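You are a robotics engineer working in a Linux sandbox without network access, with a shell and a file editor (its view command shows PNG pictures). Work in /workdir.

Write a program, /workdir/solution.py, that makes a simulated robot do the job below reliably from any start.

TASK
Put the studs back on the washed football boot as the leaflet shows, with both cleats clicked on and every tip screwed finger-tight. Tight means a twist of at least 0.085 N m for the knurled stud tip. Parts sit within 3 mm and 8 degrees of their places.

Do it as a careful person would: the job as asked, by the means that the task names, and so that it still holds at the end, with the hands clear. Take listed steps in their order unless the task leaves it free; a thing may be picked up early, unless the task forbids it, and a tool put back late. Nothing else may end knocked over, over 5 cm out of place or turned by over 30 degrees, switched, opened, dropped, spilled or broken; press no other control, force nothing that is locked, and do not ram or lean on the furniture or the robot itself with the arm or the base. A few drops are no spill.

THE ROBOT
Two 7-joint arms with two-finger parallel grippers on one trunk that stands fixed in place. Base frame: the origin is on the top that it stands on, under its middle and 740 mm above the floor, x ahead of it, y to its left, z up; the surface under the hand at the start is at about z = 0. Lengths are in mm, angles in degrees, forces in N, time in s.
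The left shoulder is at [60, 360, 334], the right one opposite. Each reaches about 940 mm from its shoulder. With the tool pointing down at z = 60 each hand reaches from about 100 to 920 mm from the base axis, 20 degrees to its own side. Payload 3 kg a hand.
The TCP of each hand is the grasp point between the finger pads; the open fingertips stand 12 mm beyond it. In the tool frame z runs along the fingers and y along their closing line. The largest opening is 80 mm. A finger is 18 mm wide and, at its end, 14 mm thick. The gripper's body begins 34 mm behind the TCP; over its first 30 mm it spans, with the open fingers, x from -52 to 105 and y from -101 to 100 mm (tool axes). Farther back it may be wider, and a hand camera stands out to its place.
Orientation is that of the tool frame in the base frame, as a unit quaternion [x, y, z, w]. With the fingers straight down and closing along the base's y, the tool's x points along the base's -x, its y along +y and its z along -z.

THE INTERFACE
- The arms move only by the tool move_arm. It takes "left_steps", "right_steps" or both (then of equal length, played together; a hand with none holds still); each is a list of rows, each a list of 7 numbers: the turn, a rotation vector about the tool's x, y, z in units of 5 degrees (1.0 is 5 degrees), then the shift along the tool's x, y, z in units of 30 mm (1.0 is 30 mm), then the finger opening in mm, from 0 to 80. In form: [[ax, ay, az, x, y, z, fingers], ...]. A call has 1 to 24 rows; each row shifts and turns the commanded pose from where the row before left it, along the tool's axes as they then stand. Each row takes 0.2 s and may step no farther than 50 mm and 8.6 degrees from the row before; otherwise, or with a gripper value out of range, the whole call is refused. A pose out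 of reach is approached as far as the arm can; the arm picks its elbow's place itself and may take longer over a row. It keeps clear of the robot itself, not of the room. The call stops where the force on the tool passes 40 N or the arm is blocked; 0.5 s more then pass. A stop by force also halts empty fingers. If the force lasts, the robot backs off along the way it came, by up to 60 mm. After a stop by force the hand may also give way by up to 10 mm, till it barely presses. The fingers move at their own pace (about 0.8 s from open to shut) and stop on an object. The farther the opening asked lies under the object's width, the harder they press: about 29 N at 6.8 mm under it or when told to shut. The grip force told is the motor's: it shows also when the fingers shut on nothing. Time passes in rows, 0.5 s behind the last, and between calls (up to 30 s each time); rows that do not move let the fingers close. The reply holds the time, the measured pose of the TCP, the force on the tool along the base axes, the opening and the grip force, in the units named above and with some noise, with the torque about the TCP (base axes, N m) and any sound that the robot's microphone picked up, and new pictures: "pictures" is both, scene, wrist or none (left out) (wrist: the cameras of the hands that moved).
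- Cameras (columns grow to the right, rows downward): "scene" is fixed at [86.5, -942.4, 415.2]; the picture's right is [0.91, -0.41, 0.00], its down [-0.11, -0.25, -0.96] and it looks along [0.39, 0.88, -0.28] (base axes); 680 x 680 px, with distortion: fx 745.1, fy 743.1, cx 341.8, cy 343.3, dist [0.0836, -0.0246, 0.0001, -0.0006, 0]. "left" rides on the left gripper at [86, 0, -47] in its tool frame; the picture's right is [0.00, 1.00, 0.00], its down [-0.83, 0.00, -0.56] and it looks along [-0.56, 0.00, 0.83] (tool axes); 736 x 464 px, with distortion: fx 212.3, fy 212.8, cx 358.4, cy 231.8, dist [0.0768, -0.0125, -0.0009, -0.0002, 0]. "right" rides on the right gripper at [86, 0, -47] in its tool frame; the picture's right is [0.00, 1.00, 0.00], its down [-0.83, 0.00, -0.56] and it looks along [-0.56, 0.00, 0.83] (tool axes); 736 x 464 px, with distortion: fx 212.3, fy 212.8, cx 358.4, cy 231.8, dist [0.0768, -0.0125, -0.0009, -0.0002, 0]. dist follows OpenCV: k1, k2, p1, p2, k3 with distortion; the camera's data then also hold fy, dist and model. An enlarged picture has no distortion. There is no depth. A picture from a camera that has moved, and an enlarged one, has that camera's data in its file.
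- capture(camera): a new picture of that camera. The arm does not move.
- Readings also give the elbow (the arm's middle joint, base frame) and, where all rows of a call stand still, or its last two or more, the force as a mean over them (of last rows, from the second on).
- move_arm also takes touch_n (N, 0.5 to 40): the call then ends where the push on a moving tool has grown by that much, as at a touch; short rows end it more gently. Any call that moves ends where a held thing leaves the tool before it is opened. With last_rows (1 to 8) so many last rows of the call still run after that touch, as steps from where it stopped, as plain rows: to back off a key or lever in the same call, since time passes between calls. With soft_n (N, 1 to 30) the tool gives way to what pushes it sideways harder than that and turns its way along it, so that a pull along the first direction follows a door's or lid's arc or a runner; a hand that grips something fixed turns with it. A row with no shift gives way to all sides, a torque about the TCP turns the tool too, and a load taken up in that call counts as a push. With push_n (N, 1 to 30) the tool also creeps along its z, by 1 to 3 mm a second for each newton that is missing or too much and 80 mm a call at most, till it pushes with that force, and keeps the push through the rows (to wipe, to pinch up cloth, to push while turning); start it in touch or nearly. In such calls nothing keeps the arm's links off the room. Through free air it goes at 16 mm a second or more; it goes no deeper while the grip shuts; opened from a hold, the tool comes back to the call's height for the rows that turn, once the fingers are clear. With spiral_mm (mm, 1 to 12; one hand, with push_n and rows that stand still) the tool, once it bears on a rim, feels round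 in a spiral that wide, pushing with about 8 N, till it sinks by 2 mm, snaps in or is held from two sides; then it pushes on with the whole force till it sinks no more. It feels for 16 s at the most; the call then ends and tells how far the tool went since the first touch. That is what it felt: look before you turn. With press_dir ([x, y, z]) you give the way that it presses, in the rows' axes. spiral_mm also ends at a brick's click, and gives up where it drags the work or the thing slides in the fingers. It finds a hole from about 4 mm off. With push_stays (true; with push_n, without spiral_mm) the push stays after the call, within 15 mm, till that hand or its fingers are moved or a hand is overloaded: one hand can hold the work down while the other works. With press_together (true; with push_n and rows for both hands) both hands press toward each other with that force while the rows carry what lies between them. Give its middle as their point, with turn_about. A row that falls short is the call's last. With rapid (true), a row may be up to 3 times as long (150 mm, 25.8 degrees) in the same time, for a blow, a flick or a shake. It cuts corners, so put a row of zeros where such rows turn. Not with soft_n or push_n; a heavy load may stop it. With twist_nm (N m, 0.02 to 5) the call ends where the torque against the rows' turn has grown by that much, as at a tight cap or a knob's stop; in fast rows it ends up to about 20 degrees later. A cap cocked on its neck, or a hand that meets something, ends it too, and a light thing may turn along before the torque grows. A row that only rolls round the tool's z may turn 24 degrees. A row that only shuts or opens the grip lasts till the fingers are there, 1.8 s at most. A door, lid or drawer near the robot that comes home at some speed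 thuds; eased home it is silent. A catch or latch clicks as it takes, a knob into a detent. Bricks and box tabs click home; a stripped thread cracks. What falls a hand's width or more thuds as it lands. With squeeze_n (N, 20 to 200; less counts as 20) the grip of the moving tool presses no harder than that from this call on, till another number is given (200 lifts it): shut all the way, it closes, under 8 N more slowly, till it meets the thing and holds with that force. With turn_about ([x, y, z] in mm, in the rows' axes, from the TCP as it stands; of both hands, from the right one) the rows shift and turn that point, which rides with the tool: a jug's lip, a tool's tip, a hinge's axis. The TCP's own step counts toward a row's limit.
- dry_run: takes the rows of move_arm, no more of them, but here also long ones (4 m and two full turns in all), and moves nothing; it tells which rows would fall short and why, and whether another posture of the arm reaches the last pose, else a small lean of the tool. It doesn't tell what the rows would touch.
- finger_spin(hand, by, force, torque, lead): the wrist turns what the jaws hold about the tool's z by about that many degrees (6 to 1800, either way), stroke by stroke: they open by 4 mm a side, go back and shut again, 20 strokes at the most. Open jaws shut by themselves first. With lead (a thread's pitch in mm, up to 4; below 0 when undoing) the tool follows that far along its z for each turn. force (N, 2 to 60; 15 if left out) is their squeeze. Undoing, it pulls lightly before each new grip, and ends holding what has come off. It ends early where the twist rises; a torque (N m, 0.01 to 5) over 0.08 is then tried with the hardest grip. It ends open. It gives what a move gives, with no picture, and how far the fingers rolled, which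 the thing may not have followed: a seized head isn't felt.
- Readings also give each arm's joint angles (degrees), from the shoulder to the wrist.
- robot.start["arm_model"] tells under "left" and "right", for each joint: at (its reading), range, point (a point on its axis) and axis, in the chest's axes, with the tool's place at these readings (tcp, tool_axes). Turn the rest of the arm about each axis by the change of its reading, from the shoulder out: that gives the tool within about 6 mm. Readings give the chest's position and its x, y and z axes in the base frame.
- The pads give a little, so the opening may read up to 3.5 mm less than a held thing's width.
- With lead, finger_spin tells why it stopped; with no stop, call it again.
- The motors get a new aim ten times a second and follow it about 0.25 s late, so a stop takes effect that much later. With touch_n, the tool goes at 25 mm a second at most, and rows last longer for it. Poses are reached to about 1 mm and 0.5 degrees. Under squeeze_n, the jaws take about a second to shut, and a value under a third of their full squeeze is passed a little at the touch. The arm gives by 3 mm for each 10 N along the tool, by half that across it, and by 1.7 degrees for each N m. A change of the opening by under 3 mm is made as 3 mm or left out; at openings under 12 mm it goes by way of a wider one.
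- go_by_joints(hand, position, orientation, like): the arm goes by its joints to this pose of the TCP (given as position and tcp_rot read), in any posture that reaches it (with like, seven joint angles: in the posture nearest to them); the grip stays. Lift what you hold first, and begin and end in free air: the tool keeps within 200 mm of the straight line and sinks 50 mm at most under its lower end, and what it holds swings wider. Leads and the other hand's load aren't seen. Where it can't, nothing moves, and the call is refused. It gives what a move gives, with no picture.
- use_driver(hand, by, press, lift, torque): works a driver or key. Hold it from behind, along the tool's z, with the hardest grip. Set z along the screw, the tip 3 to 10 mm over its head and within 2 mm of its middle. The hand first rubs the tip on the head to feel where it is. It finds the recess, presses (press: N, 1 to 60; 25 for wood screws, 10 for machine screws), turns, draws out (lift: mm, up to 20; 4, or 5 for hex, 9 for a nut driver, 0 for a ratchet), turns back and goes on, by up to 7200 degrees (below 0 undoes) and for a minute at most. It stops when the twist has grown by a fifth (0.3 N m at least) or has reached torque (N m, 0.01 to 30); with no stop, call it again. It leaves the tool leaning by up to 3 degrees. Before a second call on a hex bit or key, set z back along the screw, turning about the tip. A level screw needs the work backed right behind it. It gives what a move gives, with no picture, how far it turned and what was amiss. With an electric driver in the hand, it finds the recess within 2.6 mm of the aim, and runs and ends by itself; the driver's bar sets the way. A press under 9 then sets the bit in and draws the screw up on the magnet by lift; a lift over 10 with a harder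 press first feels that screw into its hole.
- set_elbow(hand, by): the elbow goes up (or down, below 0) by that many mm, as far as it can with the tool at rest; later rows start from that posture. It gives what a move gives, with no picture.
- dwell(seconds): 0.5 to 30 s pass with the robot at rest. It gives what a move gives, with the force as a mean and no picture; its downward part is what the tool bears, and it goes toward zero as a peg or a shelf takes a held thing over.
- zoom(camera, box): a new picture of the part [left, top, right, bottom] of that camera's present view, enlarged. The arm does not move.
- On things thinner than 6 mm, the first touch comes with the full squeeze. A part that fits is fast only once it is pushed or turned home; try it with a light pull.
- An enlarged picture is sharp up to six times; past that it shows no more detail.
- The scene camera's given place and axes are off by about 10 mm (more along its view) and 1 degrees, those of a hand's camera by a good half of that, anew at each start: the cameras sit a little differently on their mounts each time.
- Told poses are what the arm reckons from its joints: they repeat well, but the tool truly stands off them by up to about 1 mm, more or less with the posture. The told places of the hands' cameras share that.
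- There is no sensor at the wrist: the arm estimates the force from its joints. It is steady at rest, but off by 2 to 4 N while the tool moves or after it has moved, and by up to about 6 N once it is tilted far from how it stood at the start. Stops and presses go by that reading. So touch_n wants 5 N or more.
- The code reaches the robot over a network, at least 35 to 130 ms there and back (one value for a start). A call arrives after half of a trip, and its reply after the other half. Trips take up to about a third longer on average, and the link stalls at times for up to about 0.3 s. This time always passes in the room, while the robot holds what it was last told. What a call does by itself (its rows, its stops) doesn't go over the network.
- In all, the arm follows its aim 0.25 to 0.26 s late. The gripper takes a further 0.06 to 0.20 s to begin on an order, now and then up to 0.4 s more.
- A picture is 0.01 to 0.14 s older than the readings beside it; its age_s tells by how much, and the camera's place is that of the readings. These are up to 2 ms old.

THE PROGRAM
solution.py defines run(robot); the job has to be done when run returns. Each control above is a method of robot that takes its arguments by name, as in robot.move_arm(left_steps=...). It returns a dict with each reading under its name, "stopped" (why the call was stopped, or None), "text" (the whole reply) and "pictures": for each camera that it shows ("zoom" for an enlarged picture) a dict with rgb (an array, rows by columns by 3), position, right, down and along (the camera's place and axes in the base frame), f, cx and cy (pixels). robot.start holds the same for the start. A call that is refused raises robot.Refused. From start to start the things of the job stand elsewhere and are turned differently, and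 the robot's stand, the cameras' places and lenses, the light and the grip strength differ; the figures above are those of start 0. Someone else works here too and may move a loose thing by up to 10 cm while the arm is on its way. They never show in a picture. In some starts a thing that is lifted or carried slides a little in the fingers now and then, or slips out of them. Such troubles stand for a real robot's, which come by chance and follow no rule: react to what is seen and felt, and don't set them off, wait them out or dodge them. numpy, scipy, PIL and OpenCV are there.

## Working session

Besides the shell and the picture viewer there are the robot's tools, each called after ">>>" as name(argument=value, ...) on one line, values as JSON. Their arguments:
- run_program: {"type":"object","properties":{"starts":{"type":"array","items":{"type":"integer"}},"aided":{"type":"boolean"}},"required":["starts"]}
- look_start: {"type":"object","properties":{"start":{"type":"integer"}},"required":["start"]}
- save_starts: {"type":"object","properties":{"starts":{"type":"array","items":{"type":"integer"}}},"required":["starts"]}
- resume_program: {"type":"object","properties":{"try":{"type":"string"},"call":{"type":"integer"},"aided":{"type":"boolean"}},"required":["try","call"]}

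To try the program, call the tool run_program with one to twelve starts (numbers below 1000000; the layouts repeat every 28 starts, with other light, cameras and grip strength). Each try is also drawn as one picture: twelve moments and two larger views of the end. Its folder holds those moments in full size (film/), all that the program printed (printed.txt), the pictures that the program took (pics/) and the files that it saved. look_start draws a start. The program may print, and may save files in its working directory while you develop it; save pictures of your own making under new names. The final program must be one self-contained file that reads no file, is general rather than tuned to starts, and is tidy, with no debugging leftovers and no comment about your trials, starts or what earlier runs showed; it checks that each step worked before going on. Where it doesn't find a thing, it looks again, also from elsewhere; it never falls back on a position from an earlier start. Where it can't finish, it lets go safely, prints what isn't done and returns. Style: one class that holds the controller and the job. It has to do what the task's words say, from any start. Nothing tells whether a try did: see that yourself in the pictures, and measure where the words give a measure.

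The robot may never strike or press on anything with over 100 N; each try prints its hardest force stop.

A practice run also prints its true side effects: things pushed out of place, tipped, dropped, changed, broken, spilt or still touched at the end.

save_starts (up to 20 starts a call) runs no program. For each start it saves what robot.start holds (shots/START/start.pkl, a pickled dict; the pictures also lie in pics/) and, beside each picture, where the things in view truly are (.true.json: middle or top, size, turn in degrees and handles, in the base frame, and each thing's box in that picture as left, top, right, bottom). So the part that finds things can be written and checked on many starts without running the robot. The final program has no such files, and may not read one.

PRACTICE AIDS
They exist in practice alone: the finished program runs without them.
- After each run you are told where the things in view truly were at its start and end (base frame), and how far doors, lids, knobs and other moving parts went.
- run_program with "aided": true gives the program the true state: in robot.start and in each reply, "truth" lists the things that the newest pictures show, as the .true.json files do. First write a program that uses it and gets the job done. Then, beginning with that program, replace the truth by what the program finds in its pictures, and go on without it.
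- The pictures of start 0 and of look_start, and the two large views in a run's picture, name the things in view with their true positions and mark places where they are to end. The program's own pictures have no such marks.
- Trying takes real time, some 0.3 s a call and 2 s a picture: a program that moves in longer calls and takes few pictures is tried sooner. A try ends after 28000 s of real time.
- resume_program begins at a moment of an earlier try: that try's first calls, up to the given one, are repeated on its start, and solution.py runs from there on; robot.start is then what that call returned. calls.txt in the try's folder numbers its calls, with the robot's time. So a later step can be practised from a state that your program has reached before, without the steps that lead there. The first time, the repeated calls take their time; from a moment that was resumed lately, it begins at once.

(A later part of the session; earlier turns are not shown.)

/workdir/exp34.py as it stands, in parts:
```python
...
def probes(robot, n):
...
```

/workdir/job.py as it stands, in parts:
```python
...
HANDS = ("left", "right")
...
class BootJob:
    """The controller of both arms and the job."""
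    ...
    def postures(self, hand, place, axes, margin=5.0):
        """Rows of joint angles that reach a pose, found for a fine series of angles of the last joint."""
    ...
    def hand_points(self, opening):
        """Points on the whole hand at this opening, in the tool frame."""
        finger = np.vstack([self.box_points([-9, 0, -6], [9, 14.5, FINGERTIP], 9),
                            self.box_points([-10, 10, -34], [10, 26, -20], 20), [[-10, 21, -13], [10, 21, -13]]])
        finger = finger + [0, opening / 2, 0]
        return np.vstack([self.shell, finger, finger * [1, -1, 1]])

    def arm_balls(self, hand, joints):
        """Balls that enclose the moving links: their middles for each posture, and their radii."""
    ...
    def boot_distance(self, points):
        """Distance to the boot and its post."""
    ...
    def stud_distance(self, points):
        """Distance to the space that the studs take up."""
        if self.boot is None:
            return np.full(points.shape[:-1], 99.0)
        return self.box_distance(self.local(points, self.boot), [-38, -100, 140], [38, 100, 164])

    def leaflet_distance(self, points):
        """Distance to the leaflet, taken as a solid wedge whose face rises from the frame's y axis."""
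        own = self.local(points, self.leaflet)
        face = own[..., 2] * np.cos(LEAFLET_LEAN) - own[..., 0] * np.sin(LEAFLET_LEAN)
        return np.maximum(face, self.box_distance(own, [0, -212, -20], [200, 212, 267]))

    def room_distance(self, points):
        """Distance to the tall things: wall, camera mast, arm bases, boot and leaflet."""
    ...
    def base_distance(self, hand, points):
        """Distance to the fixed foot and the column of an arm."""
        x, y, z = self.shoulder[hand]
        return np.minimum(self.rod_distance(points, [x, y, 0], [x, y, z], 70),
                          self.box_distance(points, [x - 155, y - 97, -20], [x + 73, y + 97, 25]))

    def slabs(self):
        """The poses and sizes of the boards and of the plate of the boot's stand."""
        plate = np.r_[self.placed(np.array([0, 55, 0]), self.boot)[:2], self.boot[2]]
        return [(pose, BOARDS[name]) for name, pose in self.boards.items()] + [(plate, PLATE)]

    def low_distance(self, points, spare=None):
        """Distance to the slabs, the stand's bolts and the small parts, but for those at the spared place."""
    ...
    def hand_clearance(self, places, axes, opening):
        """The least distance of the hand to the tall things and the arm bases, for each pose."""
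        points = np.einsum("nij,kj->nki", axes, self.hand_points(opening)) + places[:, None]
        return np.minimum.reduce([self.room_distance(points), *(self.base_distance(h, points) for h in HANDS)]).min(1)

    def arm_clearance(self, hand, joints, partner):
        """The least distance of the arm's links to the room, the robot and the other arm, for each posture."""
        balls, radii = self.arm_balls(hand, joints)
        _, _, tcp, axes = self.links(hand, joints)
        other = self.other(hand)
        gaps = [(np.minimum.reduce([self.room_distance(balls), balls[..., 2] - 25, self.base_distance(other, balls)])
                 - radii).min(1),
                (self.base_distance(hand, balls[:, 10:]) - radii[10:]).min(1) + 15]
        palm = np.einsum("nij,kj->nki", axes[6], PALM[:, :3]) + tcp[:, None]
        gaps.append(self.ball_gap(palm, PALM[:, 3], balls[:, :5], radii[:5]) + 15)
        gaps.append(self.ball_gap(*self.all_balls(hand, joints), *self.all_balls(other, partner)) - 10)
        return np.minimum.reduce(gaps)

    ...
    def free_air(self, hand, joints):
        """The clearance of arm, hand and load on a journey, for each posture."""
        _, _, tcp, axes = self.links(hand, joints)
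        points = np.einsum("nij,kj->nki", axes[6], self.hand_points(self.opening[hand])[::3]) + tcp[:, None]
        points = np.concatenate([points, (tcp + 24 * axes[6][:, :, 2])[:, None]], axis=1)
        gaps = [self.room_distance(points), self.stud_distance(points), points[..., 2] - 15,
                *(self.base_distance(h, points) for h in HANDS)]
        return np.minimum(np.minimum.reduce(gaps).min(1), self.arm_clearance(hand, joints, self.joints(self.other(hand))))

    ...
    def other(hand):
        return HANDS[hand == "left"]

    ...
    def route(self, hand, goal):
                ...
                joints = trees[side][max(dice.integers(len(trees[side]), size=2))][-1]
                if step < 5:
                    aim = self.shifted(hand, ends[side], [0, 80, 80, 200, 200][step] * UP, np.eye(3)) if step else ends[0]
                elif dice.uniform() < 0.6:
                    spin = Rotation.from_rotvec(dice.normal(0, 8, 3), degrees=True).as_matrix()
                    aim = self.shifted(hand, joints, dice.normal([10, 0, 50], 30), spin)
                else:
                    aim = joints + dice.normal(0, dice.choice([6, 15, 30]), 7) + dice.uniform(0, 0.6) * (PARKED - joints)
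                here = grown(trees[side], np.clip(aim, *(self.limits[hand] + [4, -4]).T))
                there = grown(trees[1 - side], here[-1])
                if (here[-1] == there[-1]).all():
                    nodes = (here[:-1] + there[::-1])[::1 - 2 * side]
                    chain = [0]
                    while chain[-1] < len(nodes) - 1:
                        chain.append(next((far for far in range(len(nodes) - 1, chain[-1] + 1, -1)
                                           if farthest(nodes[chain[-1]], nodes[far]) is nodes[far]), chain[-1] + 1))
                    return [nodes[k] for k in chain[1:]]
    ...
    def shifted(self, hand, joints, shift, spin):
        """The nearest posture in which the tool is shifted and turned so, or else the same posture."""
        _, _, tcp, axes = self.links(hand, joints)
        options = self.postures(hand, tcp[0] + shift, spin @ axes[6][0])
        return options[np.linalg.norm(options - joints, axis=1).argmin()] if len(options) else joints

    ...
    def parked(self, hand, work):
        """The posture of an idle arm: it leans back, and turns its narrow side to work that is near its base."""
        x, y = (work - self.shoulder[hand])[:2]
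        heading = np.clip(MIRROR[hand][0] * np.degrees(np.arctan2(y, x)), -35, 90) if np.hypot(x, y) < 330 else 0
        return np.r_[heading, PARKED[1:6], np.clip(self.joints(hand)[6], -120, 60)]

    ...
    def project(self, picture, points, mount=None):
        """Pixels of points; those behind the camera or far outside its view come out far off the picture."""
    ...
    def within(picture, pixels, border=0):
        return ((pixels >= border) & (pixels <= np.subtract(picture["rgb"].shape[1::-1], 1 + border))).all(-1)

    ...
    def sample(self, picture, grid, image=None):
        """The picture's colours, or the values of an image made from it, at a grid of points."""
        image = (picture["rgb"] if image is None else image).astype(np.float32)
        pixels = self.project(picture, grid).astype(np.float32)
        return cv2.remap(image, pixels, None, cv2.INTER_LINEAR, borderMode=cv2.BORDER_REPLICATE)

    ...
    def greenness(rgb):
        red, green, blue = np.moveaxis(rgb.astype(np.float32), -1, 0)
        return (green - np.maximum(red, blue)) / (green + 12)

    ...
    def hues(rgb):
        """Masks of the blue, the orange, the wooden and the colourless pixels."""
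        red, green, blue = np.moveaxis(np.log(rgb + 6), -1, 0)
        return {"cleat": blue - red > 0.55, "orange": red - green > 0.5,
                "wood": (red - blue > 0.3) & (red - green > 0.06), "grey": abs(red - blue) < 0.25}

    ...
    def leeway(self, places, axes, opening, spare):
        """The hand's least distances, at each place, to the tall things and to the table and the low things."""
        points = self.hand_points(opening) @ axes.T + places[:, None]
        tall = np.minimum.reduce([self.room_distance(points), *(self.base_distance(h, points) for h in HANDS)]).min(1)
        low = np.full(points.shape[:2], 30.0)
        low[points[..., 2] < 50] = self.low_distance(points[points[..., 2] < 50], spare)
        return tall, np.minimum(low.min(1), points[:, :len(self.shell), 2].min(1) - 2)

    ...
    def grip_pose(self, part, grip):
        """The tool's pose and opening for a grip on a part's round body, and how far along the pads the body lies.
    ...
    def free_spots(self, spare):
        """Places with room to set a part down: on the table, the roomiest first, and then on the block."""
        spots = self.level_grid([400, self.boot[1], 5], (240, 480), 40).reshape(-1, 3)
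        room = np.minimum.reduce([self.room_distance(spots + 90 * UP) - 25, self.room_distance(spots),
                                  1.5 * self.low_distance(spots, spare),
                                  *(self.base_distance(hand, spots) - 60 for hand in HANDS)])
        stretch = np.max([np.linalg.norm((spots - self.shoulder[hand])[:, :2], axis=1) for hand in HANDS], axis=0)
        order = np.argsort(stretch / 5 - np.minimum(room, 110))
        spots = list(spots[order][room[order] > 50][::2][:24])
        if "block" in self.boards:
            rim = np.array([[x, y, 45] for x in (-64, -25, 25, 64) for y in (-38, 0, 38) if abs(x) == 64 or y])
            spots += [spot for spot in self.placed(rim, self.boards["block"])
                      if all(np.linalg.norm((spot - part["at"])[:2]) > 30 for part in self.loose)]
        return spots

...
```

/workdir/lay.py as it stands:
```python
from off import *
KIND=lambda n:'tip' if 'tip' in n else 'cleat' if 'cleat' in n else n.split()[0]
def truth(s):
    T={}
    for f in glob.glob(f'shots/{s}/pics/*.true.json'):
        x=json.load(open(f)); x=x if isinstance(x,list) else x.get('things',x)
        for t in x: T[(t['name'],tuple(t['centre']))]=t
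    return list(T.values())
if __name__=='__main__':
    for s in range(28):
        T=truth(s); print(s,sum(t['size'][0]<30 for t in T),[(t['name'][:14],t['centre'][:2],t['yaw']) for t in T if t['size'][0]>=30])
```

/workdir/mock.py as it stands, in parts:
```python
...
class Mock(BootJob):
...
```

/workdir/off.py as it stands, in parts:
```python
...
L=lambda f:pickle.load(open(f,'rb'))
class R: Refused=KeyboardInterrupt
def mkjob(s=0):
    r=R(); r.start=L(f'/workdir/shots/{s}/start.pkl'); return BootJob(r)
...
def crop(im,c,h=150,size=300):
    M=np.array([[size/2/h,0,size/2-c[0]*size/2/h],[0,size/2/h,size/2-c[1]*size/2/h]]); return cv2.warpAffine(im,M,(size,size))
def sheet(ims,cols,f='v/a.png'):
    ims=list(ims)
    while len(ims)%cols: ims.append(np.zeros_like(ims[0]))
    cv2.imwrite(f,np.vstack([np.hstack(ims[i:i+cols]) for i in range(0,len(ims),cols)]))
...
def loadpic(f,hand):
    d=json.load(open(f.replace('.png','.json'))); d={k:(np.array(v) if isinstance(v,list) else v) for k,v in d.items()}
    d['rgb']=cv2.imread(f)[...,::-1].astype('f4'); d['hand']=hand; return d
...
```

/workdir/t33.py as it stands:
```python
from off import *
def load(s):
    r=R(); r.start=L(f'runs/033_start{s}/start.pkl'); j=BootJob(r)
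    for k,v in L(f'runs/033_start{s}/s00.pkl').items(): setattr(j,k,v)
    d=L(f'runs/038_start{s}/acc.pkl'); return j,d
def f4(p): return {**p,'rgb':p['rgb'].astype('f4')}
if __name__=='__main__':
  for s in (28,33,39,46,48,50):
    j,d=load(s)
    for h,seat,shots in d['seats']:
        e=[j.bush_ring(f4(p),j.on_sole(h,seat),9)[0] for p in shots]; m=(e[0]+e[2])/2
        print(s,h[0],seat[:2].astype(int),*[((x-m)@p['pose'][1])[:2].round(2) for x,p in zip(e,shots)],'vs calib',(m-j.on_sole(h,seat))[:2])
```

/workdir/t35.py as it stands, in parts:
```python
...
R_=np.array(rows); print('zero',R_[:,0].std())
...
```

```bash
cd /workdir && cat >> t35.py <<'E'
print('los-prior',(R_[:,6]-R_[:,1]).round(1)); print('gt-prior',(R_[:,0]-R_[:,1]).round(1)); print('touch',R_[:,8].round(1))
for w in (0,.2,.35,.5): e=(1-w)*R_[:,1]+w*R_[:,6]-R_[:,0]; print(w,e.mean().round(2),e.std().round(2),abs(e).max().round(2))
E
python t35.py | tail -20; sed -n 165,182p runs/033_start48/log.txt | cut -c1-250; python - <<'E'
import pickle
d=pickle.load(open('/workdir/runs/033_start48/s00.pkl','rb')); print(d['leaflet'],d['boot'])
E
```

```text
50 l c gt 0.0 prior 0.3 near 0.3 tri nan opp nan check 1.0 los 1.4 lostouch 1.5 touch 0.1 dz nan z0 6.3 drift -1.0 [ 0.2 -0.2 -0.1] y -0.0 -0.2 12.9
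50 r w gt -0.9 prior -0.3 near -0.4 tri -0.4 opp -0.1 check 0.8 los 0.7 lostouch nan touch nan dz -0.0 z0 9.3 drift -0.6 [0. 0. 0.] y 0.2 -0.2 16.7
zero 0.9861593198269905
prior 0.2 0.79 2.14
near 0.16 0.79 2.1
tri -0.24 0.83 1.71
opp -0.21 0.82 1.57
check 0.21 0.99 2.82
los 0.26 1.11 2.88
lostouch 0.83 0.88 2.44
los-prior [-0.1  1.1  0.8 -0.7  0.8  0.   0.7  2.4  0.2  0.  -0.2 -0.2 -0.2 -0.7  0.3 -0.7  0.3 -1.2 -0.7 -0.8 -0.4 -0.7  1.5 -0.9  0.7 -1.   0.1  0.7  0.  -1.2 -0.1
  0.3 -0.2  1.   1. ]
gt-prior [-0.1 -1.  -1.1 -0.3 -0.7 -0.3 -2.1 -0.3 -0.   0.1  1.2 -0.   1.2 -0.6  1.2 -1.1  1.1  0.6  0.6 -0.2 -0.1 -1.3  0.9 -0.   0.3 -1.6 -1.1  0.1 -0.1 -1.  -0.3
 -0.1 -0.1 -0.3 -0.6]
touch [ 0.3  0.2  0.3  0.3  0.3  0.1  nan -0.2  0.1  0.4  0.5  0.3  0.5  0.4  0.6  0.4  nan  1.3  0.5  0.9  1.1  0.7  0.5  0.6  0.5  0.8  nan -0.2  0.8  0.2  0.9
 -0.2  1.1  0.1  nan]
0 0.2 0.79 2.14
0.2 0.22 0.8 2.29
0.35 0.22 0.83 2.4
0.5 0.23 0.88 2.51
1337    ! finger_spin [] None 400.0 3 64.8 -155.3
1361    ! finger_spin [] the twist at the wrist rose to the torque asked for 111.0 3 -155.3 -45.5
1361   screw_in left [-29.  -50.  146.4] -> True p[261.4 -51.9 164.1] F[-1.9  0.4 -2. ] w20.6 g0.1 
1365   excess left tip [-29.  -50.  146.4] -> -0.4  
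1366  mount_part tip [-29.  -50.  146.4] -> None DONE boot[289.2  -0.6   0.8] cpu25
1366   plan_fetch (tip [333.7 -23.6   8. ]  0.99) (tip [ 330.6 -326.3    8.8]  -> <r [65 37  0 -2  9] c2.0 (tip [ 330.6 -326.3    8.8] [0.3, 0.64, -0.71] 2.00)>  cpu24
1403   examine right -> (tip [ 329.9 -325.1    8.8] [0.3, 0.64, -0.71] 2.00) k52 w20.6 T knurl[ 0.1 -0.9  0.2]/135 
1412    check_grip right -> (tip [0.6 0.4 8.7] [-0.99, -0.0, 0.15] 0.71) k53 w12.4 T knurl[-0.4 -0.7  0.3]/135 
1421    ! move_arm [] stopped in row 2 (right hand): the arm was blocked (forearm on something outside); the commanded pose is now t
1421   put_aside RAISED Trouble('the right hand met something') p[481.  120.   28.7] F[ 1.  -1.4  0.7] w12.4 g43.1
1421  mount_part RAISED Trouble('the right hand met something') 
1422   check_grip right -> (tip [2.2 1.1 8.9] [-0.99, -0.0, 0.15] 0.56) k54 w12.4 T knurl[ 1.6 -1.   0.2]/90 
1427   ! move_arm [] stopped in row 4 (right hand): the arm was blocked (forearm on something outside); the commanded pose is now t
1430  put_aside right left right -> None <r [] c2.8 (tip [480.  119.4   6.8] [1.0, -0.0, 0.0] 2.00)>T knurl[ 63.  -27.4   0.2]/90 
1430   plan_fetch (tip [480.  119.4   6.8] [1.0, -0.0, 0.0] 2.00) (tip [333.7  -> <l [ 0 50  0 -2  9] c3.8 (tip [480.  119.4   6.8] [1.0, -0.0, 0.0] 2.00)>  
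1445   examine left -> None k55 w21.0 T knurl[ 63.  -27.4   0.2]/90 
1451   survey [480.  119.4   6.8] -> None {'peg board': '[259.1 242.1  88.2]', 'block': '[ 304.7 -208.7  100. ]'} t[540  90]1.3 t[289 164]1.2 t[304 147]0.9 
1451   plan_fetch (tip [540.2  89.7   8. ]  1.29) (tip [288.5 164.4  24. ]  1. -> <l [276   0   0   0   0] c0.0 (tip [540.2  89.7   8. ]  1.29)>  
[ 543.05235722 -238.99954309    1.        ] [2.90170176e+02 1.54163702e+00 1.85945581e-01]
```

```bash
cd /workdir && awk '$0 ~ / 14(1[2-9]|2[0-9])\.[0-9]/' runs/033_start48/calls.txt | cut -c1-330 | head -20; ls runs/033_start48/pics | tail -30 | tr '\n' ' '; python - <<'E'
from off import *
p=L('runs/033_start48/k054_check_grip.pkl'); print(p['arms'],p['pose'])
r=R(); r.start=L('runs/033_start48/start.pkl'); j=BootJob(r)
for k,v in L('runs/033_start48/s12.pkl').items(): setattr(j,k,v)
q=p['arms']['right']; b,rad=j.arm_balls('right',q); b=b[0]
print(np.c_[b,rad,j.leaflet_distance(b)-rad,j.boot_distance(b)-rad,j.stud_distance(b)-rad].round()[8:])
E
```

```text
819 1412.0 s zoom
820 1412.2 s capture
821 1415.0 s go_by_joints
822 1416.8 s go_by_joints
823 1418.6 s go_by_joints
824 1419.4 s move_arm
825 1420.6 s move_arm
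826 1421.6 s move_arm
827 1421.8 s zoom
828 1422.0 s capture
829 1423.8 s go_by_joints
830 1424.6 s move_arm
831 1425.6 s move_arm
832 1426.8 s move_arm
833 1428.5 s move_arm
834 1429.6 s move_arm
835 1429.7 s capture
946_zoom.json 946_zoom.png 947_left.json 947_left.png 955_zoom.json 955_zoom.png 956_right.json 956_right.png 961_zoom.json 961_zoom.png 962_zoom.json 962_zoom.png 963_zoom.json 963_zoom.png 964_zoom.json 964_zoom.png 965_right.json 965_right.png 972_zoom.json 972_zoom.png 973_left.json 973_left.png 980_zoom.json 980_zoom.png 981_left.json 981_left.png 988_zoom.json 988_zoom.png 989_left.json 989_left.png {'left': array([  0.8, -40.2,   0.1,  65.5,  -0.7,  89.6, -49.3]), 'right': array([ 57.2,  35.6,  -7.4, 112.6,  -5.4,  26.6,  56.5])} (array([472.2, 117.9,  64.9]), array([[-0.99,  0.01,  0.15],
       [ 0.01,  1.  ,  0.  ],
       [-0.15,  0.  , -0.99]]))
[[295. -51. 478.  64. 371. 273. 250.]
 [320. -26. 423.  66. 321. 216. 193.]
 [396. -40. 380.  50. 250. 196. 176.]
 [421. -16. 325.  50. 203. 152. 136.]
 [343.  -4. 372.  50. 294. 181. 159.]
 [368.  20. 317.  50. 246. 129. 108.]
 [290.  32. 364.  50. 337. 173. 150.]
 [314.  57. 309.  50. 289. 118.  95.]
 [454.   3. 272.  50. 149. 124. 115.]
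 [417.  28. 266.  50. 179.  98.  85.]
 [368.  61. 259.  50. 219.  71.  53.]
 [331.  86. 253.  50. 249.  62.  39.]
 [417.  81. 266.  52. 176.  96.  83.]
 [444. 118. 253.  50. 148. 104.  97.]
 [437. 118. 298.  50. 174. 135. 123.]]
```

```bash
cd /workdir && cp job.py v/job_ctx8a.py && python - <<'E'
import re
s=open('job.py').read()
def rep(a,b,n=1):
    global s
    assert s.count(a)==n,(s.count(a),a)
    s=s.replace(a,b)
rep('''    def slabs(self):''','''    def base_room(self, points):
        """Distance to the space that the robot keeps free of hands around the bases of its arms."""
        return np.minimum(*(self.base_distance(hand, points) for hand in HANDS)) - 33

    def slabs(self):''')
rep('''        return np.minimum.reduce([self.room_distance(points), *(self.base_distance(h, points) for h in HANDS)]).min(1)

    def arm_clearance''','''        return np.minimum(self.room_distance(points), self.base_room(points)).min(1)

    def arm_clearance''')
rep('''        gaps = [(np.minimum.reduce([self.room_distance(balls), balls[..., 2] - 25, self.base_distance(other, balls)])
                 - radii).min(1),
                (self.base_distance(hand, balls[:, 10:]) - radii[10:]).min(1) + 15]
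''','''        gaps = [(np.minimum.reduce([self.room_distance(balls), self.stud_distance(balls) - 10, balls[..., 2] - 25,
                                    self.base_distance(other, balls) - 15]) - radii).min(1),
                (self.base_distance(hand, balls[:, 10:]) - 15 - radii[10:]).min(1)]
''')
rep('''        gaps = [self.room_distance(points), self.stud_distance(points), points[..., 2] - 15,
                *(self.base_distance(h, points) for h in HANDS)]
''','''        gaps = [self.room_distance(points), self.stud_distance(points), self.base_room(points), points[..., 2] - 15]
''')
rep('''        tall = np.minimum.reduce([self.room_distance(points), *(self.base_distance(h, points) for h in HANDS)]).min(1)
''','''        tall = np.minimum.reduce([self.room_distance(points), self.stud_distance(points), self.base_room(points)]).min(1)
''')
rep('''                                  1.5 * self.low_distance(spots, spare),
                                  *(self.base_distance(hand, spots) - 60 for hand in HANDS)])''','''                                  1.5 * self.low_distance(spots, spare), self.base_room(spots) - 50])''')
rep('''np.clip(aim, *(self.limits[hand] + [4, -4]).T))''','''np.clip(aim, *(self.limits[hand] + [10, -10]).T))''')
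rep('''        options = self.postures(hand, tcp[0] + shift, spin @ axes[6][0])''','''        options = self.postures(hand, tcp[0] + shift, spin @ axes[6][0], margin=8)''')
open('job.py','w').write(s)
E
(timeout 560 python mock.py 1 23 26 18 20 12 25 27 11 10 2>&1 | cut -c1-330)
```

```text
23 cpu62 picks22 o[-31 399]:r0 t[ -60 -210]:l37b4c17 t[ 125 -341]:r0 R4/0s t[111 -13]:r-8 t[59 81]:r-30 t[ 96 -76]:l-8 t[ -66 -325]:r43b0c21
1 cpu110 picks18 c[-83 159]:r1b-3c5 c[-54 369]:l47 o[135 369]:l-8 t[-72  32]:l-24b4 R4/2s t[ -64 -365]:l-31b-1 BAD tip[ 29. -50.]: NOPLAN tip ['left', 'right'] [ -91. -311.]/0
26 cpu101 picks17 c[ 35 188]:r-16b4c4 c[-63 183]:r8c7 t[-24 190]:r8 t[  59 -174]:l-8 t[ -56 -157]:l8 t[  36 -382]:l-8 BAD tip[-29. -50.]: NOPLAN tip ['left', 'right'] [ -70. -240.]/0 [-24. 190.]/90
18 cpu88 picks16 t[ 62 -60]:l-30 t[  62 -147]:r-8 t[ -14 -170]:l24c4 R4/0s BAD tip[ 29. -50.]: NOPLAN tip ['left', 'right'] [-104. -124.]/0
20 cpu45 picks20 c[128   4]:r-8 c[-68 369]:l47 t[ -35 -364]:l-8 t[ 121 -225]/90:r50 t[  40 -326]/135:r37 t[190 120]/90:l50
12 cpu47 picks20 c[  37 -135]:l-30 o[118 302]:r-8 R4/0s t[ 91 122]:r-8 t[ -30 -160]:l16 t[ -78 -346]:l-7b0c13
27 cpu45 picks20 c[-68  56]:r-34b-4c6 c[-85  99]:r-8 t[-86 -74]:l-8 t[ 96 -88]:r0 t[ -53 -207]:l0 t[ -90 -257]:l-8
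25 cpu114 picks20 c[-47 159]:r30 t[  87 -126]:l-8 t[ 109 -383]:r-8 t[ -33 -342]:r37c5 BAD orange[21. 91.]: NOPLAN orange ['left', 'right'] [-45. 387.]/0 | tip[-29. -50.]: no hand reaches the seat of the tip
11 cpu68 picks21 c[-82  57]:l-8 t[ -40 -115]:l36b-7c6 t[-65 -86]:l-24 R4/0s R4/0s t[ -35 -335]:l-8 t[  37 -346]:l0 t[ -20 -388]:r-8 t[ -40 -115]/90:l-32b10c6 t[190  40]/90:r47
10 cpu144 picks22 c[-39 363]:l-8 o[  5 387]:l-8 o[  5 337]:l-8 t[ 79 -74]:r-25b-7c8 w[  6 287]:l0 w[ 55 337]:l-8 t[  25 -154]:r-24 t[-71 -66]:r-24 BAD tip[ 29. -50.]: NOPLAN tip ['left', 'right'] [-59.  63.]/0
Trying again: no hand reaches the seat of the tip
Trying again: no hand reaches the seat of the tip
Trying again: no hand reaches the seat of the tip
Trying again: no hand reaches the seat of the tip
Trying again: no hand reaches the seat of the tip
```

```bash
cd /workdir && cat > t40.py <<'E'
from off import *
j=mkjob(0); out=[]
for f in sorted(glob.glob('runs/0[23]*/k*_sight_seat.pkl')):
    p=L(f); p['rgb']=p['rgb'].astype('f4'); h,seat=p['args'][:2]
    if seat[2]==147.3 or 'mount' not in p: continue
    j.mount=p['mount']; at=p['result']
    a=np.radians(np.arange(0,360,5)); ring=at+np.stack([np.outer([6.5,7.2,7.9],np.cos(a)),np.outer([6.5,7.2,7.9],np.sin(a)),np.full((3,72),4.1)],-1)
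    c=j.sample(p,ring); g=j.greenness(c); hu=j.hues(c)
    out.append((f[5:-15],seat[2],(g>0.08).mean(),hu['orange'].mean(),hu['grey'].mean(),np.median(g),np.median(c)))
for z in (150,146.4):
    o=[x for x in out if x[1]==z]; o.sort(key=lambda x:x[2])
    print(z,len(o)); print(' '.join(f'{x[2]:.2f}/{x[3]:.1f}/{x[4]:.1f}' for x in o))
E
python t40.py
```

```text
150 32
0.00/0.8/0.1 0.00/1.0/0.0 0.00/0.8/0.1 0.01/0.8/0.1 0.02/0.1/0.2 0.04/0.1/0.0 0.05/0.7/0.1 0.06/0.1/0.1 0.06/0.8/0.0 0.07/0.1/0.0 0.07/0.1/0.0 0.08/0.0/0.1 0.12/0.7/0.0 0.14/0.2/0.1 0.19/0.2/0.2 0.19/0.7/0.0 0.71/0.0/0.7 0.78/0.0/0.6 0.79/0.0/0.6 0.80/0.0/0.6 0.80/0.0/0.1 0.80/0.0/0.2 0.80/0.0/0.0 0.81/0.0/0.0 0.82/0.0/0.0 0.82/0.0/0.0 0.82/0.0/0.5 0.82/0.0/0.2 0.82/0.0/0.0 0.83/0.0/0.0 0.84/0.0/0.0 0.85/0.0/0.7
146.4 50
0.00/0.0/1.0 0.00/0.0/0.9 0.00/0.0/0.9 0.01/0.0/0.9 0.02/0.0/0.9 0.05/0.0/1.0 0.05/0.0/0.9 0.06/0.0/0.8 0.06/0.0/0.9 0.06/0.0/0.9 0.06/0.0/0.8 0.07/0.0/0.8 0.07/0.0/0.9 0.08/0.0/0.9 0.09/0.0/0.9 0.09/0.0/0.9 0.10/0.0/0.9 0.14/0.0/0.9 0.22/0.0/0.8 0.37/0.0/0.5 0.39/0.0/0.5 0.40/0.0/0.4 0.41/0.0/0.5 0.45/0.0/0.7 0.45/0.0/0.5 0.48/0.0/0.3 0.49/0.0/0.5 0.49/0.0/0.3 0.49/0.0/0.5 0.54/0.0/0.4 0.56/0.0/0.3 0.58/0.0/0.3 0.59/0.0/0.2 0.59/0.0/0.3 0.63/0.0/0.2 0.65/0.0/0.2 0.69/0.0/0.3 0.73/0.0/0.2 0.75/0.0/0.2 0.75/0.0/0.1 0.76/0.0/0.1 0.78/0.0/0.1 0.79/0.0/0.3 0.79/0.0/0.1 0.79/0.0/0.8 0.80/0.0/0.3 0.80/0.0/0.8 0.82/0.0/0.7 0.86/0.0/0.2 0.86/0.0/0.3
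```

```bash
cd /workdir && cat t24.py t26.py t21.py && diff job.py v/job_ctx8a.py | head -50
```

```text
from mock import *
n=int(sys.argv[1]); j=Mock(n); j.loose=[dict(w) for w in j.world]
p=min(j.loose,key=lambda p:np.linalg.norm(p['at'][:2]-j.boot[:2]-eval(sys.argv[2]))); print(p['kind'],p['at'],j.tilt_of(p))
pol=j.polished
def P(part,grip,rounds,dice):
    r=pol(part,grip,rounds,dice)
    if rounds>1 and r[0]>-4:
        w=j.grip_way(part,r[1]); pl,ax,op,dp=j.grip_pose(part,r[1]); t,l=j.leeway(np.array([pl]+[pl+8*UP-b*ax[:,2] for b in range(0,100,14)]),ax,op,part['at'])
        print(round(r[0],1),r[1].round(),bool(w),t.round(),l.min().round(),[(h[0],bool(j.best_posture(h,pl,ax,8)),bool(w and j.reach(h,w))) for h in HANDS])
    return r
j.polished=P
for pl in j.grips(p): print(pl['hand'],pl['grip'],pl['cost'])
from mock import *
def margin(j,p,v,offmax):
    yaw,tilt,bank,aside,off,depth=v
    off=np.clip(off,-offmax,offmax); aside=np.clip(aside,-6,6); depth=np.clip(depth,4,11)
    A=j.attitude(yaw,tilt,bank); op=SHAPES[p['kind']]['width']+8+2*abs(off)
    place=p['at']+SHAPES[p['kind']]['grip']*p['axis']-A@[aside,off,depth]
    P=j.hand_points(op)@A.T+place; n=len(j.shell)
    tall=np.minimum.reduce([j.room_distance(P),*(j.base_distance(h,P) for h in HANDS)]).min()
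    low=j.low_distance(P[P[:,2]<60],p['at']).min()
    return min(tall,P[:n,2].min(),(P[n:,2].min()-j.ground(p['at']))*4,low*3),place,A
def best(n,rel,offmax):
    j=Mock(n); j.loose=[dict(w) for w in j.world]
    p=min(j.loose,key=lambda p:np.linalg.norm(p['at'][:2]-j.boot[:2]-rel)); rg=np.random.default_rng(0)
    V=rg.uniform([0,-36,-12,-6,-offmax,8],[360,60,12,6,offmax,11],(2500,6)); M=np.array([margin(j,p,v,offmax)[0] for v in V]); out=[]
    for k in np.argsort(-M)[:8]:
        v,m=V[k],M[k]
        for i in range(350):
            w=v+rg.normal(0,1,6)*[5,4,3,1.5,5,.7]*rg.choice([.2,1]); w[3:]=np.clip(w[3:],[-6,-offmax,4],[6,offmax,11]); mm=margin(j,p,w,offmax)[0]
            if mm>m: v,m=w,mm
        if all(abs((v[0]-o[1][0]+180)%360-180)>20 or abs(v[1]-o[1][1])>20 for o in out):
            _,pl,A=margin(j,p,v,offmax); out.append((m,v,''.join(h[0] for h in HANDS if j.best_posture(h,pl,A,8))))
    return f'{n} {rel} off{offmax}: '+' ; '.join(f'{m:.1f} {v.round().astype(int)} {h}' for m,v,h in sorted(out,key=lambda o:-o[0])[:3])
def f(a): return best(*a)
if __name__=='__main__':
    from multiprocessing import Pool
    C=[(10,(79,-74)),(10,(-59,63)),(8,(-74,20)),(11,(-40,-115)),(24,(61,-141)),(14,(-31,73)),(5,(-73,-55)),(5,(67,-1))]
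    with Pool(2) as p:
        for r in p.imap(f,[(n,r,o) for n,r in C for o in (0,)]+[(10,(79,-74),29),(14,(-31,73),29)]): print(r,flush=True)
from off import *
from lay import KIND
DB=L('db.pkl')
ims=[]
for n in sorted(DB):
    d=DB[n]; j=mkjob(n); S=0.42
    im=np.full((400,290,3),255,np.uint8)
    def P(p): return (int((p[0]+20)*S), int(200-(p[1]-d['boot'][1])*S))
    def poly(pts,pose,c): cv2.polylines(im,[np.array([P(p) for p in j.placed(np.c_[pts,np.zeros(len(pts))],pose)])],True,c,1)
    poly(np.r_[BOOT_BODY[:,[1,0]],BOOT_BODY[::-1][:,[1,0]]*[-1,1]],d['boot'],(0,150,0))
    poly(np.array([[-50,-22],[50,-22],[50,132],[-50,132]]),d['boot'],(120,120,120))
    poly(np.array([[0,-210],[135,-210],[135,210],[0,210]]),d['leaflet'],(0,0,0))
    for k,p in d['boards'].items(): poly(np.array([[1,1],[1,-1],[-1,-1],[-1,1]])*np.array(BOARDS[k][:2])/2,p,(0,120,200))
    for h in HANDS: cv2.circle(im,P(j.shoulder[h]),int(70*S),(100,100,100),1)
    cv2.circle(im,P([0,0]),int(55*S),(100,100,100),1)
    for t in d['parts']:
        k=KIND(t['name']); cv2.circle(im,P(t['centre']),3,{'tip':(0,0,0) if not t['tilt'] else (0,0,255),'cleat':(255,0,0),'orange':(0,140,255),'white':(170,170,170)}[k],-1)
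    cv2.putText(im,str(n),(250,20),0,.6,(0,0,0)); cv2.rectangle(im,(0,0),(289,399),(0,0,0))
    ims.append(im)
sheet(ims[:14],7,'v/a.png'); sheet(ims[14:],7,'v/b.png')
316,319d315
<     def base_room(self, points):
<         """Distance to the space that the robot keeps free of hands around the bases of its arms."""
<         return np.minimum(*(self.base_distance(hand, points) for hand in HANDS)) - 33
< 
338c334
<         return np.minimum(self.room_distance(points), self.base_room(points)).min(1)
---
>         return np.minimum.reduce([self.room_distance(points), *(self.base_distance(h, points) for h in HANDS)]).min(1)
345,347c341,343
<         gaps = [(np.minimum.reduce([self.room_distance(balls), self.stud_distance(balls) - 10, balls[..., 2] - 25,
<                                     self.base_distance(other, balls) - 15]) - radii).min(1),
<                 (self.base_distance(hand, balls[:, 10:]) - 15 - radii[10:]).min(1)]
---
>         gaps = [(np.minimum.reduce([self.room_distance(balls), balls[..., 2] - 25, self.base_distance(other, balls)])
>                  - radii).min(1),
>                 (self.base_distance(hand, balls[:, 10:]) - radii[10:]).min(1) + 15]
370c366,367
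<         gaps = [self.room_distance(points), self.stud_distance(points), self.base_room(points), points[..., 2] - 15]
---
>         gaps = [self.room_distance(points), self.stud_distance(points), points[..., 2] - 15,
>                 *(self.base_distance(h, points) for h in HANDS)]
430c427
<                 here = grown(trees[side], np.clip(aim, *(self.limits[hand] + [10, -10]).T))
---
>                 here = grown(trees[side], np.clip(aim, *(self.limits[hand] + [4, -4]).T))
444c441
<         options = self.postures(hand, tcp[0] + shift, spin @ axes[6][0], margin=8)
---
>         options = self.postures(hand, tcp[0] + shift, spin @ axes[6][0])
1016c1013
<         tall = np.minimum.reduce([self.room_distance(points), self.stud_distance(points), self.base_room(points)]).min(1)
---
>         tall = np.minimum.reduce([self.room_distance(points), *(self.base_distance(h, points) for h in HANDS)]).min(1)
1194c1191,1192
<                                   1.5 * self.low_distance(spots, spare), self.base_room(spots) - 50])
---
>                                   1.5 * self.low_distance(spots, spare),
>                                   *(self.base_distance(hand, spots) - 60 for hand in HANDS)])
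```

```bash
cd /workdir; cat > t41.py <<'E'
from mock import *
def margin(j,p,v,full=False):
    v=np.clip(v,[-999,-40,-25,-6,7],[999,70,25,6,11])
    place,A,op,depth=j.grip_pose(p,v)
    P=j.hand_points(op)@A.T+place; n=len(j.shell)
    m={'room':j.room_distance(P).min(),'stud':j.stud_distance(P).min(),'base':j.base_room(P).min(),'table':P[:n,2].min(),'low':3*j.low_distance(P[P[:,2]<60],p['at']).min(),'depth':4*(12-depth)}
    return (m,place,A) if full else min(m.values())
def arm(j,h,place,A):
    o=j.postures(h,place,A)
    if not len(o): return 'x'
    g=j.arm_clearance(h,o[::3],j.parked(j.other(h),place)); return f'{g.max():.0f}'
def best(n,rel):
    j=Mock(n); j.loose=[dict(w) for w in j.world]
    p=min(j.loose,key=lambda p:np.linalg.norm(p['at'][:2]-j.boot[:2]-rel)); rg=np.random.default_rng(0)
    lo,hi=[0,-36,-20,-6,8],[360,65,20,6,11]
    V=rg.uniform(lo,hi,(2500,5)); M=np.array([margin(j,p,v) for v in V]); out=[]; seeds={}
    for k in np.argsort(-M): seeds.setdefault((V[k][0]//40,V[k][1]//30),k)
    for k in list(seeds.values())[:10]:
        v,m=V[k],M[k]
        for i in range(300):
            w=v+rg.normal(0,1,5)*[5,4,3,1.5,.7]*rg.choice([.2,1]); w[1:]=np.clip(w[1:],lo[1:],hi[1:]); mm=margin(j,p,w)
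            if mm>m: v,m=w,mm
        if all(abs((v[0]-o[1][0]+180)%360-180)>20 or abs(v[1]-o[1][1])>20 for o in out):
            d,pl,A=margin(j,p,v,True); out.append((m,v,'/'.join(arm(j,h,pl,A) for h in HANDS)+' '+','.join(k for k in d if d[k]<m+1.5)))
    return f"{n} {p['kind']} {p['at'].round()} boot{j.boot.round()}:\n  "+'\n  '.join(f'{m:.1f} {v.round().astype(int)} {h}' for m,v,h in sorted(out,key=lambda o:-o[0])[:5])
def f(a): return best(*a)
if __name__=='__main__':
    from multiprocessing import Pool
    C=eval(sys.argv[1])
    with Pool(2) as p:
        for r in p.imap(f,C): print(r,flush=True)
E
python t41.py "[(1,(-91,-311)),(26,(-70,-240)),(18,(-104,-124)),(25,(-45,387)),(10,(-59,63)),(26,(-24,190))]"
```

```text
1 tip [ 149. -261.    8.] boot[240.  50.   0.]:
  -14.7 [17 42 -7  6 11] 20/51 base,low,depth
  -15.4 [188 -29 -14  -6  11] -6/21 base,low,depth
  -17.6 [194   0  -2  -6  10] 7/7 base
  -18.7 [45 52  2  6 10] -14/-14 base,low,depth
26 tip [ 120. -240.    8.] boot[190.   0.   0.]:
  -10.9 [95 37 -7  6 10] -41/-41 room,base,depth
  -11.1 [275 -34   9  -6  10] -36/-36 base,depth
  -11.3 [91 61 -3  2 10] x/-38 base,table,depth
18 tip [ 186. -174.    8.] boot[290. -50.   0.]:
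  2.9 [135  50 -15  -2   9] -15/7 room,table,low,depth
  1.8 [290   0 -19  -6   9] 36/36 room,base,depth
  1.7 [109   0  19   6  11] 39/39 room,depth
  1.1 [111  54   6  -6   9] -4/-4 room,table,low
  -1.9 [323 -36  18   3  11] 3/31 room,table,low
25 orange [145. 237.  21.] boot[ 190. -150.    0.]:
  -4.4 [114 -12  -5  -6   9] 64/64 base,depth
  -6.2 [290  56   6  -4  11] 28/28 base,depth
  -6.3 [294  34   0   2   8] 42/91 base,depth
10 tip [231. 213.   8.] boot[290. 150.   0.]:
  3.6 [355 -28 -10  -1   8] 28/20 room,base,low,depth
  -3.8 [182  53  19  -6  11] 14/43 room,base,low
  -5.8 [329 -10 -17  -6   8] 34/15 room,base,depth
  -7.7 [123  30  16   1   9] x/-37 room,base,depth
  -8.8 [243  63  -7  -6  11] -10/-10 room,base,table,low
26 tip [166. 190.   7.] boot[190.   0.   0.]:
  13.5 [267  -2   4  -4   8] 46/2 room,base,low,depth
  11.9 [139  -4  -3   3   9] 40/-1 room,base,low,depth
  3.7 [64  5 -6 -6  9] 38/3 room,base
  3.6 [215 -26  12   6  11] 40/7 room,base,depth
  2.8 [334 -11 -11   5   9] 26/-4 room,base,depth
```

```bash
cd /workdir && ls runs | tr '\n' ' ' | cut -c1-1500; cat > t42.py <<'E'
from off import *
import sys
# top view of the table around a point from the run's stored zoom pictures
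run,at=sys.argv[1],np.array(eval(sys.argv[2]),float)
r=R(); r.start=L(f'runs/{run}/start.pkl'); j=BootJob(r)
for k,v in L(f'runs/{run}/s00.pkl').items(): setattr(j,k,v)
ims=[]
for f in sorted(glob.glob(f'runs/{run}/pics/*_zoom.png')):
    p=loadpic(f,'right')
    if p['position'][2]<330: continue
    px=j.project(p,at)
    if j.within(p,px,40):
        im=np.clip(p['rgb'][...,::-1]*1.3,0,255).astype('uint8').copy()
        sh=j.shoulder['right' if at[1]<0 else 'left']
        for z in (0,25):
            c=np.array([[sh[0]-155,sh[1]-97,z],[sh[0]+73,sh[1]-97,z],[sh[0]+73,sh[1]+97,z],[sh[0]-155,sh[1]+97,z]])
            cv2.polylines(im,[j.project(p,c).astype(np.int32)],True,(0,255,255) if z else (255,255,0),1)
        ims.append(crop(im,px,150,500))
print(len(ims)); sheet(ims[:2],2)
E
python t42.py $(ls -d runs/0{29,30}_start1 2>/dev/null | head -1 | cut -d/ -f2) "[149,-261,8]"
```

```text
002_start1 004_start0 005_start0 006_start0 007_start0 008_start0 009_start0 010_start0 011_start0 012_start0 013_start0 014_start0 015_start0 016_start0 017_start0 018_start0 019_start0 020_start0 021_start0 021_start10 021_start26 021_start6 022_start11 022_start16 022_start20 022_start24 022_start26 022_start8 023_start0 024_start0 024_start11 025_start11 026_start10 026_start11 026_start6 027_start10 028_start10 029_start1 029_start12 029_start13 029_start14 029_start2 029_start3 029_start4 029_start5 029_start7 029_start9 030_start15 030_start17 030_start18 030_start19 030_start21 030_start22 030_start23 030_start25 030_start27 031_start14 031_start15 032_start15 033_start28 033_start33 033_start39 033_start46 033_start48 033_start50 034_start33 035_start33 036_start33 037_start0 038_start0 038_start1 038_start28 038_start33 038_start39 038_start46 038_start48 038_start50 
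2
```

View /workdir/v/a.png

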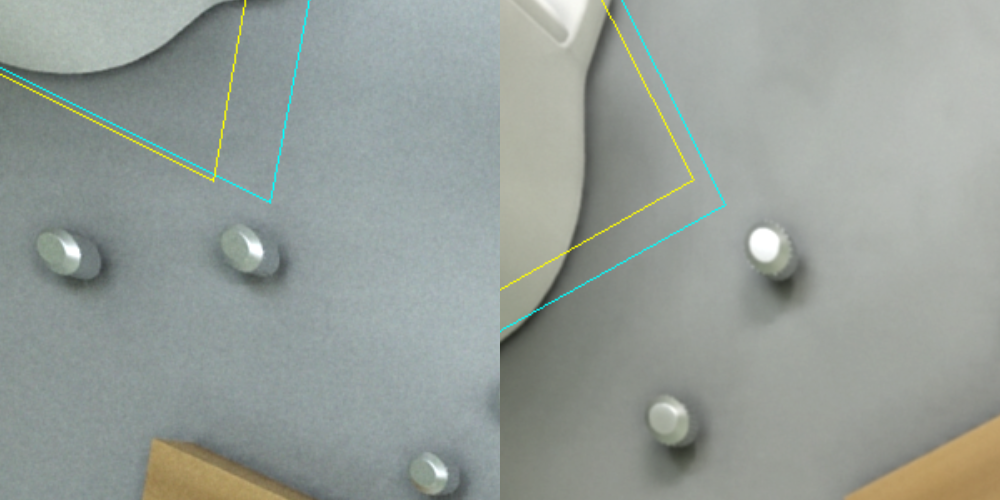

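```bash
cd /workdir && cat exp34.py t37.py; python - <<'E'
import pickle
d=pickle.load(open('/workdir/runs/038_start0/probes.pkl','rb')); print(type(d),len(d)); 
for x in d[:400:60]: print({k:(v if isinstance(v,str) else '') for k,v in x.items()} if isinstance(x,dict) else [y for y in x if isinstance(y,str)])
E
```

```text
def start_id(robot):
    for s in (28, 33, 39, 46, 48, 50):
        if np.allclose(pickle.load(open(f'/workdir/runs/033_start{s}/start.pkl', 'rb'))['right_position'], robot.start['right_position'], atol=.3): return s
def roll_room(j, h):
    low, high = j.limits[h][6]; out = []
    for sign in (1, -1):
        rolls = sign * np.arange(0, 181, 15)
        rolled = j.joints(h) + np.outer(rolls, np.eye(7)[6] * MIRROR[h])
        _, _, tcp, axes = j.links(h, rolled)
        free = ((j.arm_clearance(h, rolled, j.joints(j.other(h))) > 8) & (j.hand_clearance(tcp, axes[6], 24) > 8) & (rolled[:, 6] > low + 15) & (rolled[:, 6] < high - 15))
        out.append(np.r_[0, rolls][np.argmin(np.r_[free, False])])
    return max(out, key=abs)
def shot(j, h, at, m, **kw):
    p = j.zoom(h, at, m); return {**p, 'rgb': p['rgb'].astype('f2'), 'pose': j.pose(h), **kw}
def present(j, h):
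    o = j.other(h); sgn = 1 if o == 'left' else -1
    for P in ([400, -60 * sgn, 400], [400, 0, 450], [380, -100 * sgn, 450], [450, 0, 480]):
        P = np.array(P, float)
        for yaw in (90, 105, 120):
            ax = j.attitude(180 + sgn * yaw, -45)
            sight = ax @ j.lens[o]['along']
            a = j.best_posture(o, P - 230 * sight - ax @ j.lens[o]['position'], ax)
            z = j.unit(-UP + sight * sight[2])
            for y in (sight, -sight):
                axes = np.array([np.cross(y, z), y, z]).T
                b = j.best_posture(h, P - 15 * z, axes)
                if a and b and a[1] + b[1] < 2 and j.arm_clearance(h, b[0][None], a[0])[0] > 5: return a[0], b[0], P
def accuracy(robot):
    s = start_id(robot); j = resumed(robot, '033', s, 0); out = {'mount': j.mount, 'sole': j.sole, 'picks': [], 'seats': []}
    try:
        for h in HANDS:
            for seat in BUSHES[[0, 3, 4]]:
                plan = j.plan_seat(h, 'tip', seat)
                if not plan or plan['stroke'] < 180: continue
                j.fingers(h, 13); j.enter(plan); shots = []
                for a in (0, 90, 90):
                    if a: j.roll(h, a)
                    shots.append(shot(j, h, j.on_sole(h, seat), 20))
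                j.roll(h, -180); j.leave(h); out['seats'].append((h, seat, shots))
        shows = {h: present(j, h) for h in HANDS}
        for n, (h, kind) in enumerate([('left', 'tip'), ('right', 'tip')] * 3 + [('left', 'cleat'), ('right', 'white')]):
            plan = next(filter(None, (j.straight_grip(p, [h]) for p in j.loose[::-1] if p['kind'] == kind)), None)
            if not plan or not shows[h]: continue
            j.fingers(h, plan['opening']); j.enter(plan)
            part = j.examine(h, plan['part'])
            if not part or j.tilt_of(part) or part['kind'] != kind: j.leave(h); continue
            plan = j.best_plan(h, [j.grip_way(part, plan['grip'])])
            if not plan: j.leave(h); continue
            j.inside[h] = plan; j.settle(h, plan['places'][4], plan['axes'])
            rec = {'hand': h, 'part': part, 'shots': [shot(j, h, part['at'], 24)], 'plan': plan['places'][0]}
            room = roll_room(j, h); rec['room'] = room
            for a in [np.sign(room) * 90] * int(abs(room) // 90):
                j.roll(h, a); rec['shots'].append(shot(j, h, part['at'], 24))
            if abs(room) >= 90: j.roll(h, -np.sign(room) * 90 * (abs(room) // 90))
            j.settle(h, plan['places'][1], plan['axes']); rec['above'] = j.pose(h)
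            if kind != 'white':
                j.feel_down(h, j.ground(part['at']) + 9); rec['touch'] = j.pose(h), j.state[h + '_ft_force']
                j.settle(h, plan['places'][1], plan['axes'])
            j.feel_down(h, plan['places'][0][2]); rec['open'] = shot(j, h, part['at'], 14)
            rec['w'] = j.fingers(h, 0); rec['grip'] = shot(j, h, part['at'], 14)
            j.loose = [k for k in j.loose if k is not part]
            j.held[h] = j.in_tool(part, *j.pose(h)); j.leave(h)
            a, b, P = shows[h]
            j.travel(h, b); rec['prior'] = j.held[h]; rec['check'] = j.check_grip(h); rec['inhand'] = {**j.last, 'rgb': j.last['rgb'].astype('f2'), 'pose': j.pose(h)}
            j.travel(j.other(h), a); j.call('dwell', seconds=.5)
            rec['side'] = shot(j, j.other(h), P, 14, held=j.pose(h)); out['picks'].append(rec)
            j.park(j.other(h), P); j.put_aside(h, [h])
    except Exception: traceback.print_exc(limit=-2)
    pickle.dump(out, open('acc.pkl', 'wb')); print(len(out['seats']), len(out['picks']))
def rows_to(j, h, poses):
    here, now = j.pose(h); rows = []
    for place, axes in poses:
        rows.append([*Rotation.from_matrix(now.T @ axes).as_rotvec(degrees=True) / 5, *now.T @ (place - here) / 30, 21]); here, now = place, axes
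    return np.array(rows).tolist()
def probes(robot, n):
    j = Dev(robot); d = pickle.load(open('/workdir/db.pkl', 'rb'))[n]; j.boot, j.leaflet = d['boot'], d['leaflet']
    h = HANDS[n]; o = j.other(h); dice = np.random.default_rng(n); out = []; t0 = time.time()
    for k in range(75):
        name = ('own', 'oth', 'mast')[k // 25]
        c = {'own': j.shoulder[h], 'oth': j.shoulder[o], 'mast': np.zeros(3)}[name] * [1, 1, 0]
        for _ in range(60):
            phi = dice.uniform(-60, 60) if name == 'mast' else -np.sign(c[1]) * dice.uniform(-20, 75)
            ax = j.attitude(dice.uniform(0, 360), dice.choice([0, 0, dice.uniform(-30, 55)]))
            post = j.best_posture(h, c + j.turn(2, phi) @ [310, 0, 300], ax)
            if post and post[1] < 2.5: break
        else: continue
        try: j.park(o, c + j.turn(2, phi) @ [200, 0, 0]); j.travel(h, post[0])
        except Trouble: continue
        for z in (20, 45, 90, 190):
            for dphi in (-15, 15):
                u = j.turn(2, phi + dphi) @ [1, 0, 0]
                poses = [(c + r * u + z * UP, ax) for r in np.linspace(310, 90, 23)]
                r = robot.dry_run(**{f'{h}_steps': rows_to(j, h, poses)})
                out.append(dict(hand=h, name=name, poses=poses, text=r['text'], joints=j.joints(h), other=j.joints(o)))
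    pickle.dump(out, open('probes.pkl', 'wb')); print(len(out))
def run(robot):
    for n in (0, 1):
        if np.allclose(pickle.load(open(f'/workdir/shots/{n}/start.pkl', 'rb'))['right_position'], robot.start['right_position'], atol=.3): return probes(robot, n)
    accuracy(robot)
from off import *
import re, collections
j=mkjob(0); P=j.hand_points(21); why=collections.Counter(); B=[]
for n in (0,1):
  for r in L(f'runs/038_start{n}/probes.pkl'):
    m=re.search(r'row (\d+): ([^;]*); short by ([\d.]+) mm and ([\d.]+)',r['text'])
    if not m: why[r['name'],'free']+=1; B.append({**r,'row':None}); continue
    row,w,mm,deg=int(m[1]),m[2],float(m[3]),float(m[4]); why[r['name'],w,row==1]+=1
    B.append({**r,'row':row,'why':w,'mm':mm,'deg':deg})
for k,v in sorted(why.items(),key=str): print(k,v)
pickle.dump(B,open('probesB.pkl','wb'))
print(np.histogram([b['mm'] for b in B if b['row'] and b['row']>1],[0,1,2,3,4,6,8,10,12,15,20,99]))
<class 'list'> 600
{'hand': 'left', 'name': 'own', 'poses': '', 'text': 'left hand would fall short: row 1, 2, 3, 4, 5, 6, 7, 8, 9, 10, 11, 12, 13, 14, 15, 16, 17, 18, 19, 20, 21, 22, 23 (row 1: joint 4, 7 at its end (1 is at the shoulder); short by 58.0 mm and 0.0 degrees; no clear posture reaches the last pose from here)', 'joints': '', 'other': ''}
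{'hand': 'left', 'name': 'own', 'poses': '', 'text': 'left hand would fall short: row 7, 8, 9, 10, 11, 12, 13, 14, 15, 16, 17, 18, 19, 20, 21, 22, 23 (row 7: joint 4 at its end (1 is at the shoulder); short by 4.0 mm and 0.0 degrees; no clear posture reaches the last pose from here)', 'joints': '', 'other': ''}
{'hand': 'left', 'name': 'own', 'poses': '', 'text': 'left hand would fall short: row 15, 16, 17, 18, 19, 20, 21, 22, 23 (row 15: joint 4 at its end (1 is at the shoulder); short by 9.0 mm and 0.0 degrees; no clear posture reaches the last pose from here)', 'joints': '', 'other': ''}
{'hand': 'left', 'name': 'own', 'poses': '', 'text': 'left hand would fall short: row 12, 13, 14, 15, 16, 17, 18, 19, 20, 21, 22, 23 (row 12: joint 4 at its end (1 is at the shoulder); short by 4.0 mm and 0.0 degrees; no clear posture reaches the last pose from here)', 'joints': '', 'other': ''}
{'hand': 'left', 'name': 'oth', 'poses': '', 'text': "left hand would fall short: row 12, 13, 14, 15, 16, 17, 18, 19, 20, 21, 22, 23 (row 12: the arm would meet the robot's body; short by 6.0 mm and 0.0 degrees; no clear posture reaches the last pose from here)", 'joints': '', 'other': ''}
{'hand': 'left', 'name': 'oth', 'poses': '', 'text': "left hand would fall short: row 12, 13, 14, 15, 16, 17, 18, 19, 20, 21, 22, 23 (row 12: the arm would meet the robot's body; short by 4.0 mm and 0.0 degrees; no clear posture reaches the last pose from here)", 'joints': '', 'other': ''}
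{'hand': 'left', 'name': 'oth', 'poses': '', 'text': "left hand would fall short: row 12, 13, 14, 15, 16, 17, 18, 19, 20, 21, 22, 23 (row 12: the arm would meet the robot's body; short by 10.0 mm and 0.0 degrees; no clear posture reaches the last pose from here)", 'joints': '', 'other': ''}
```

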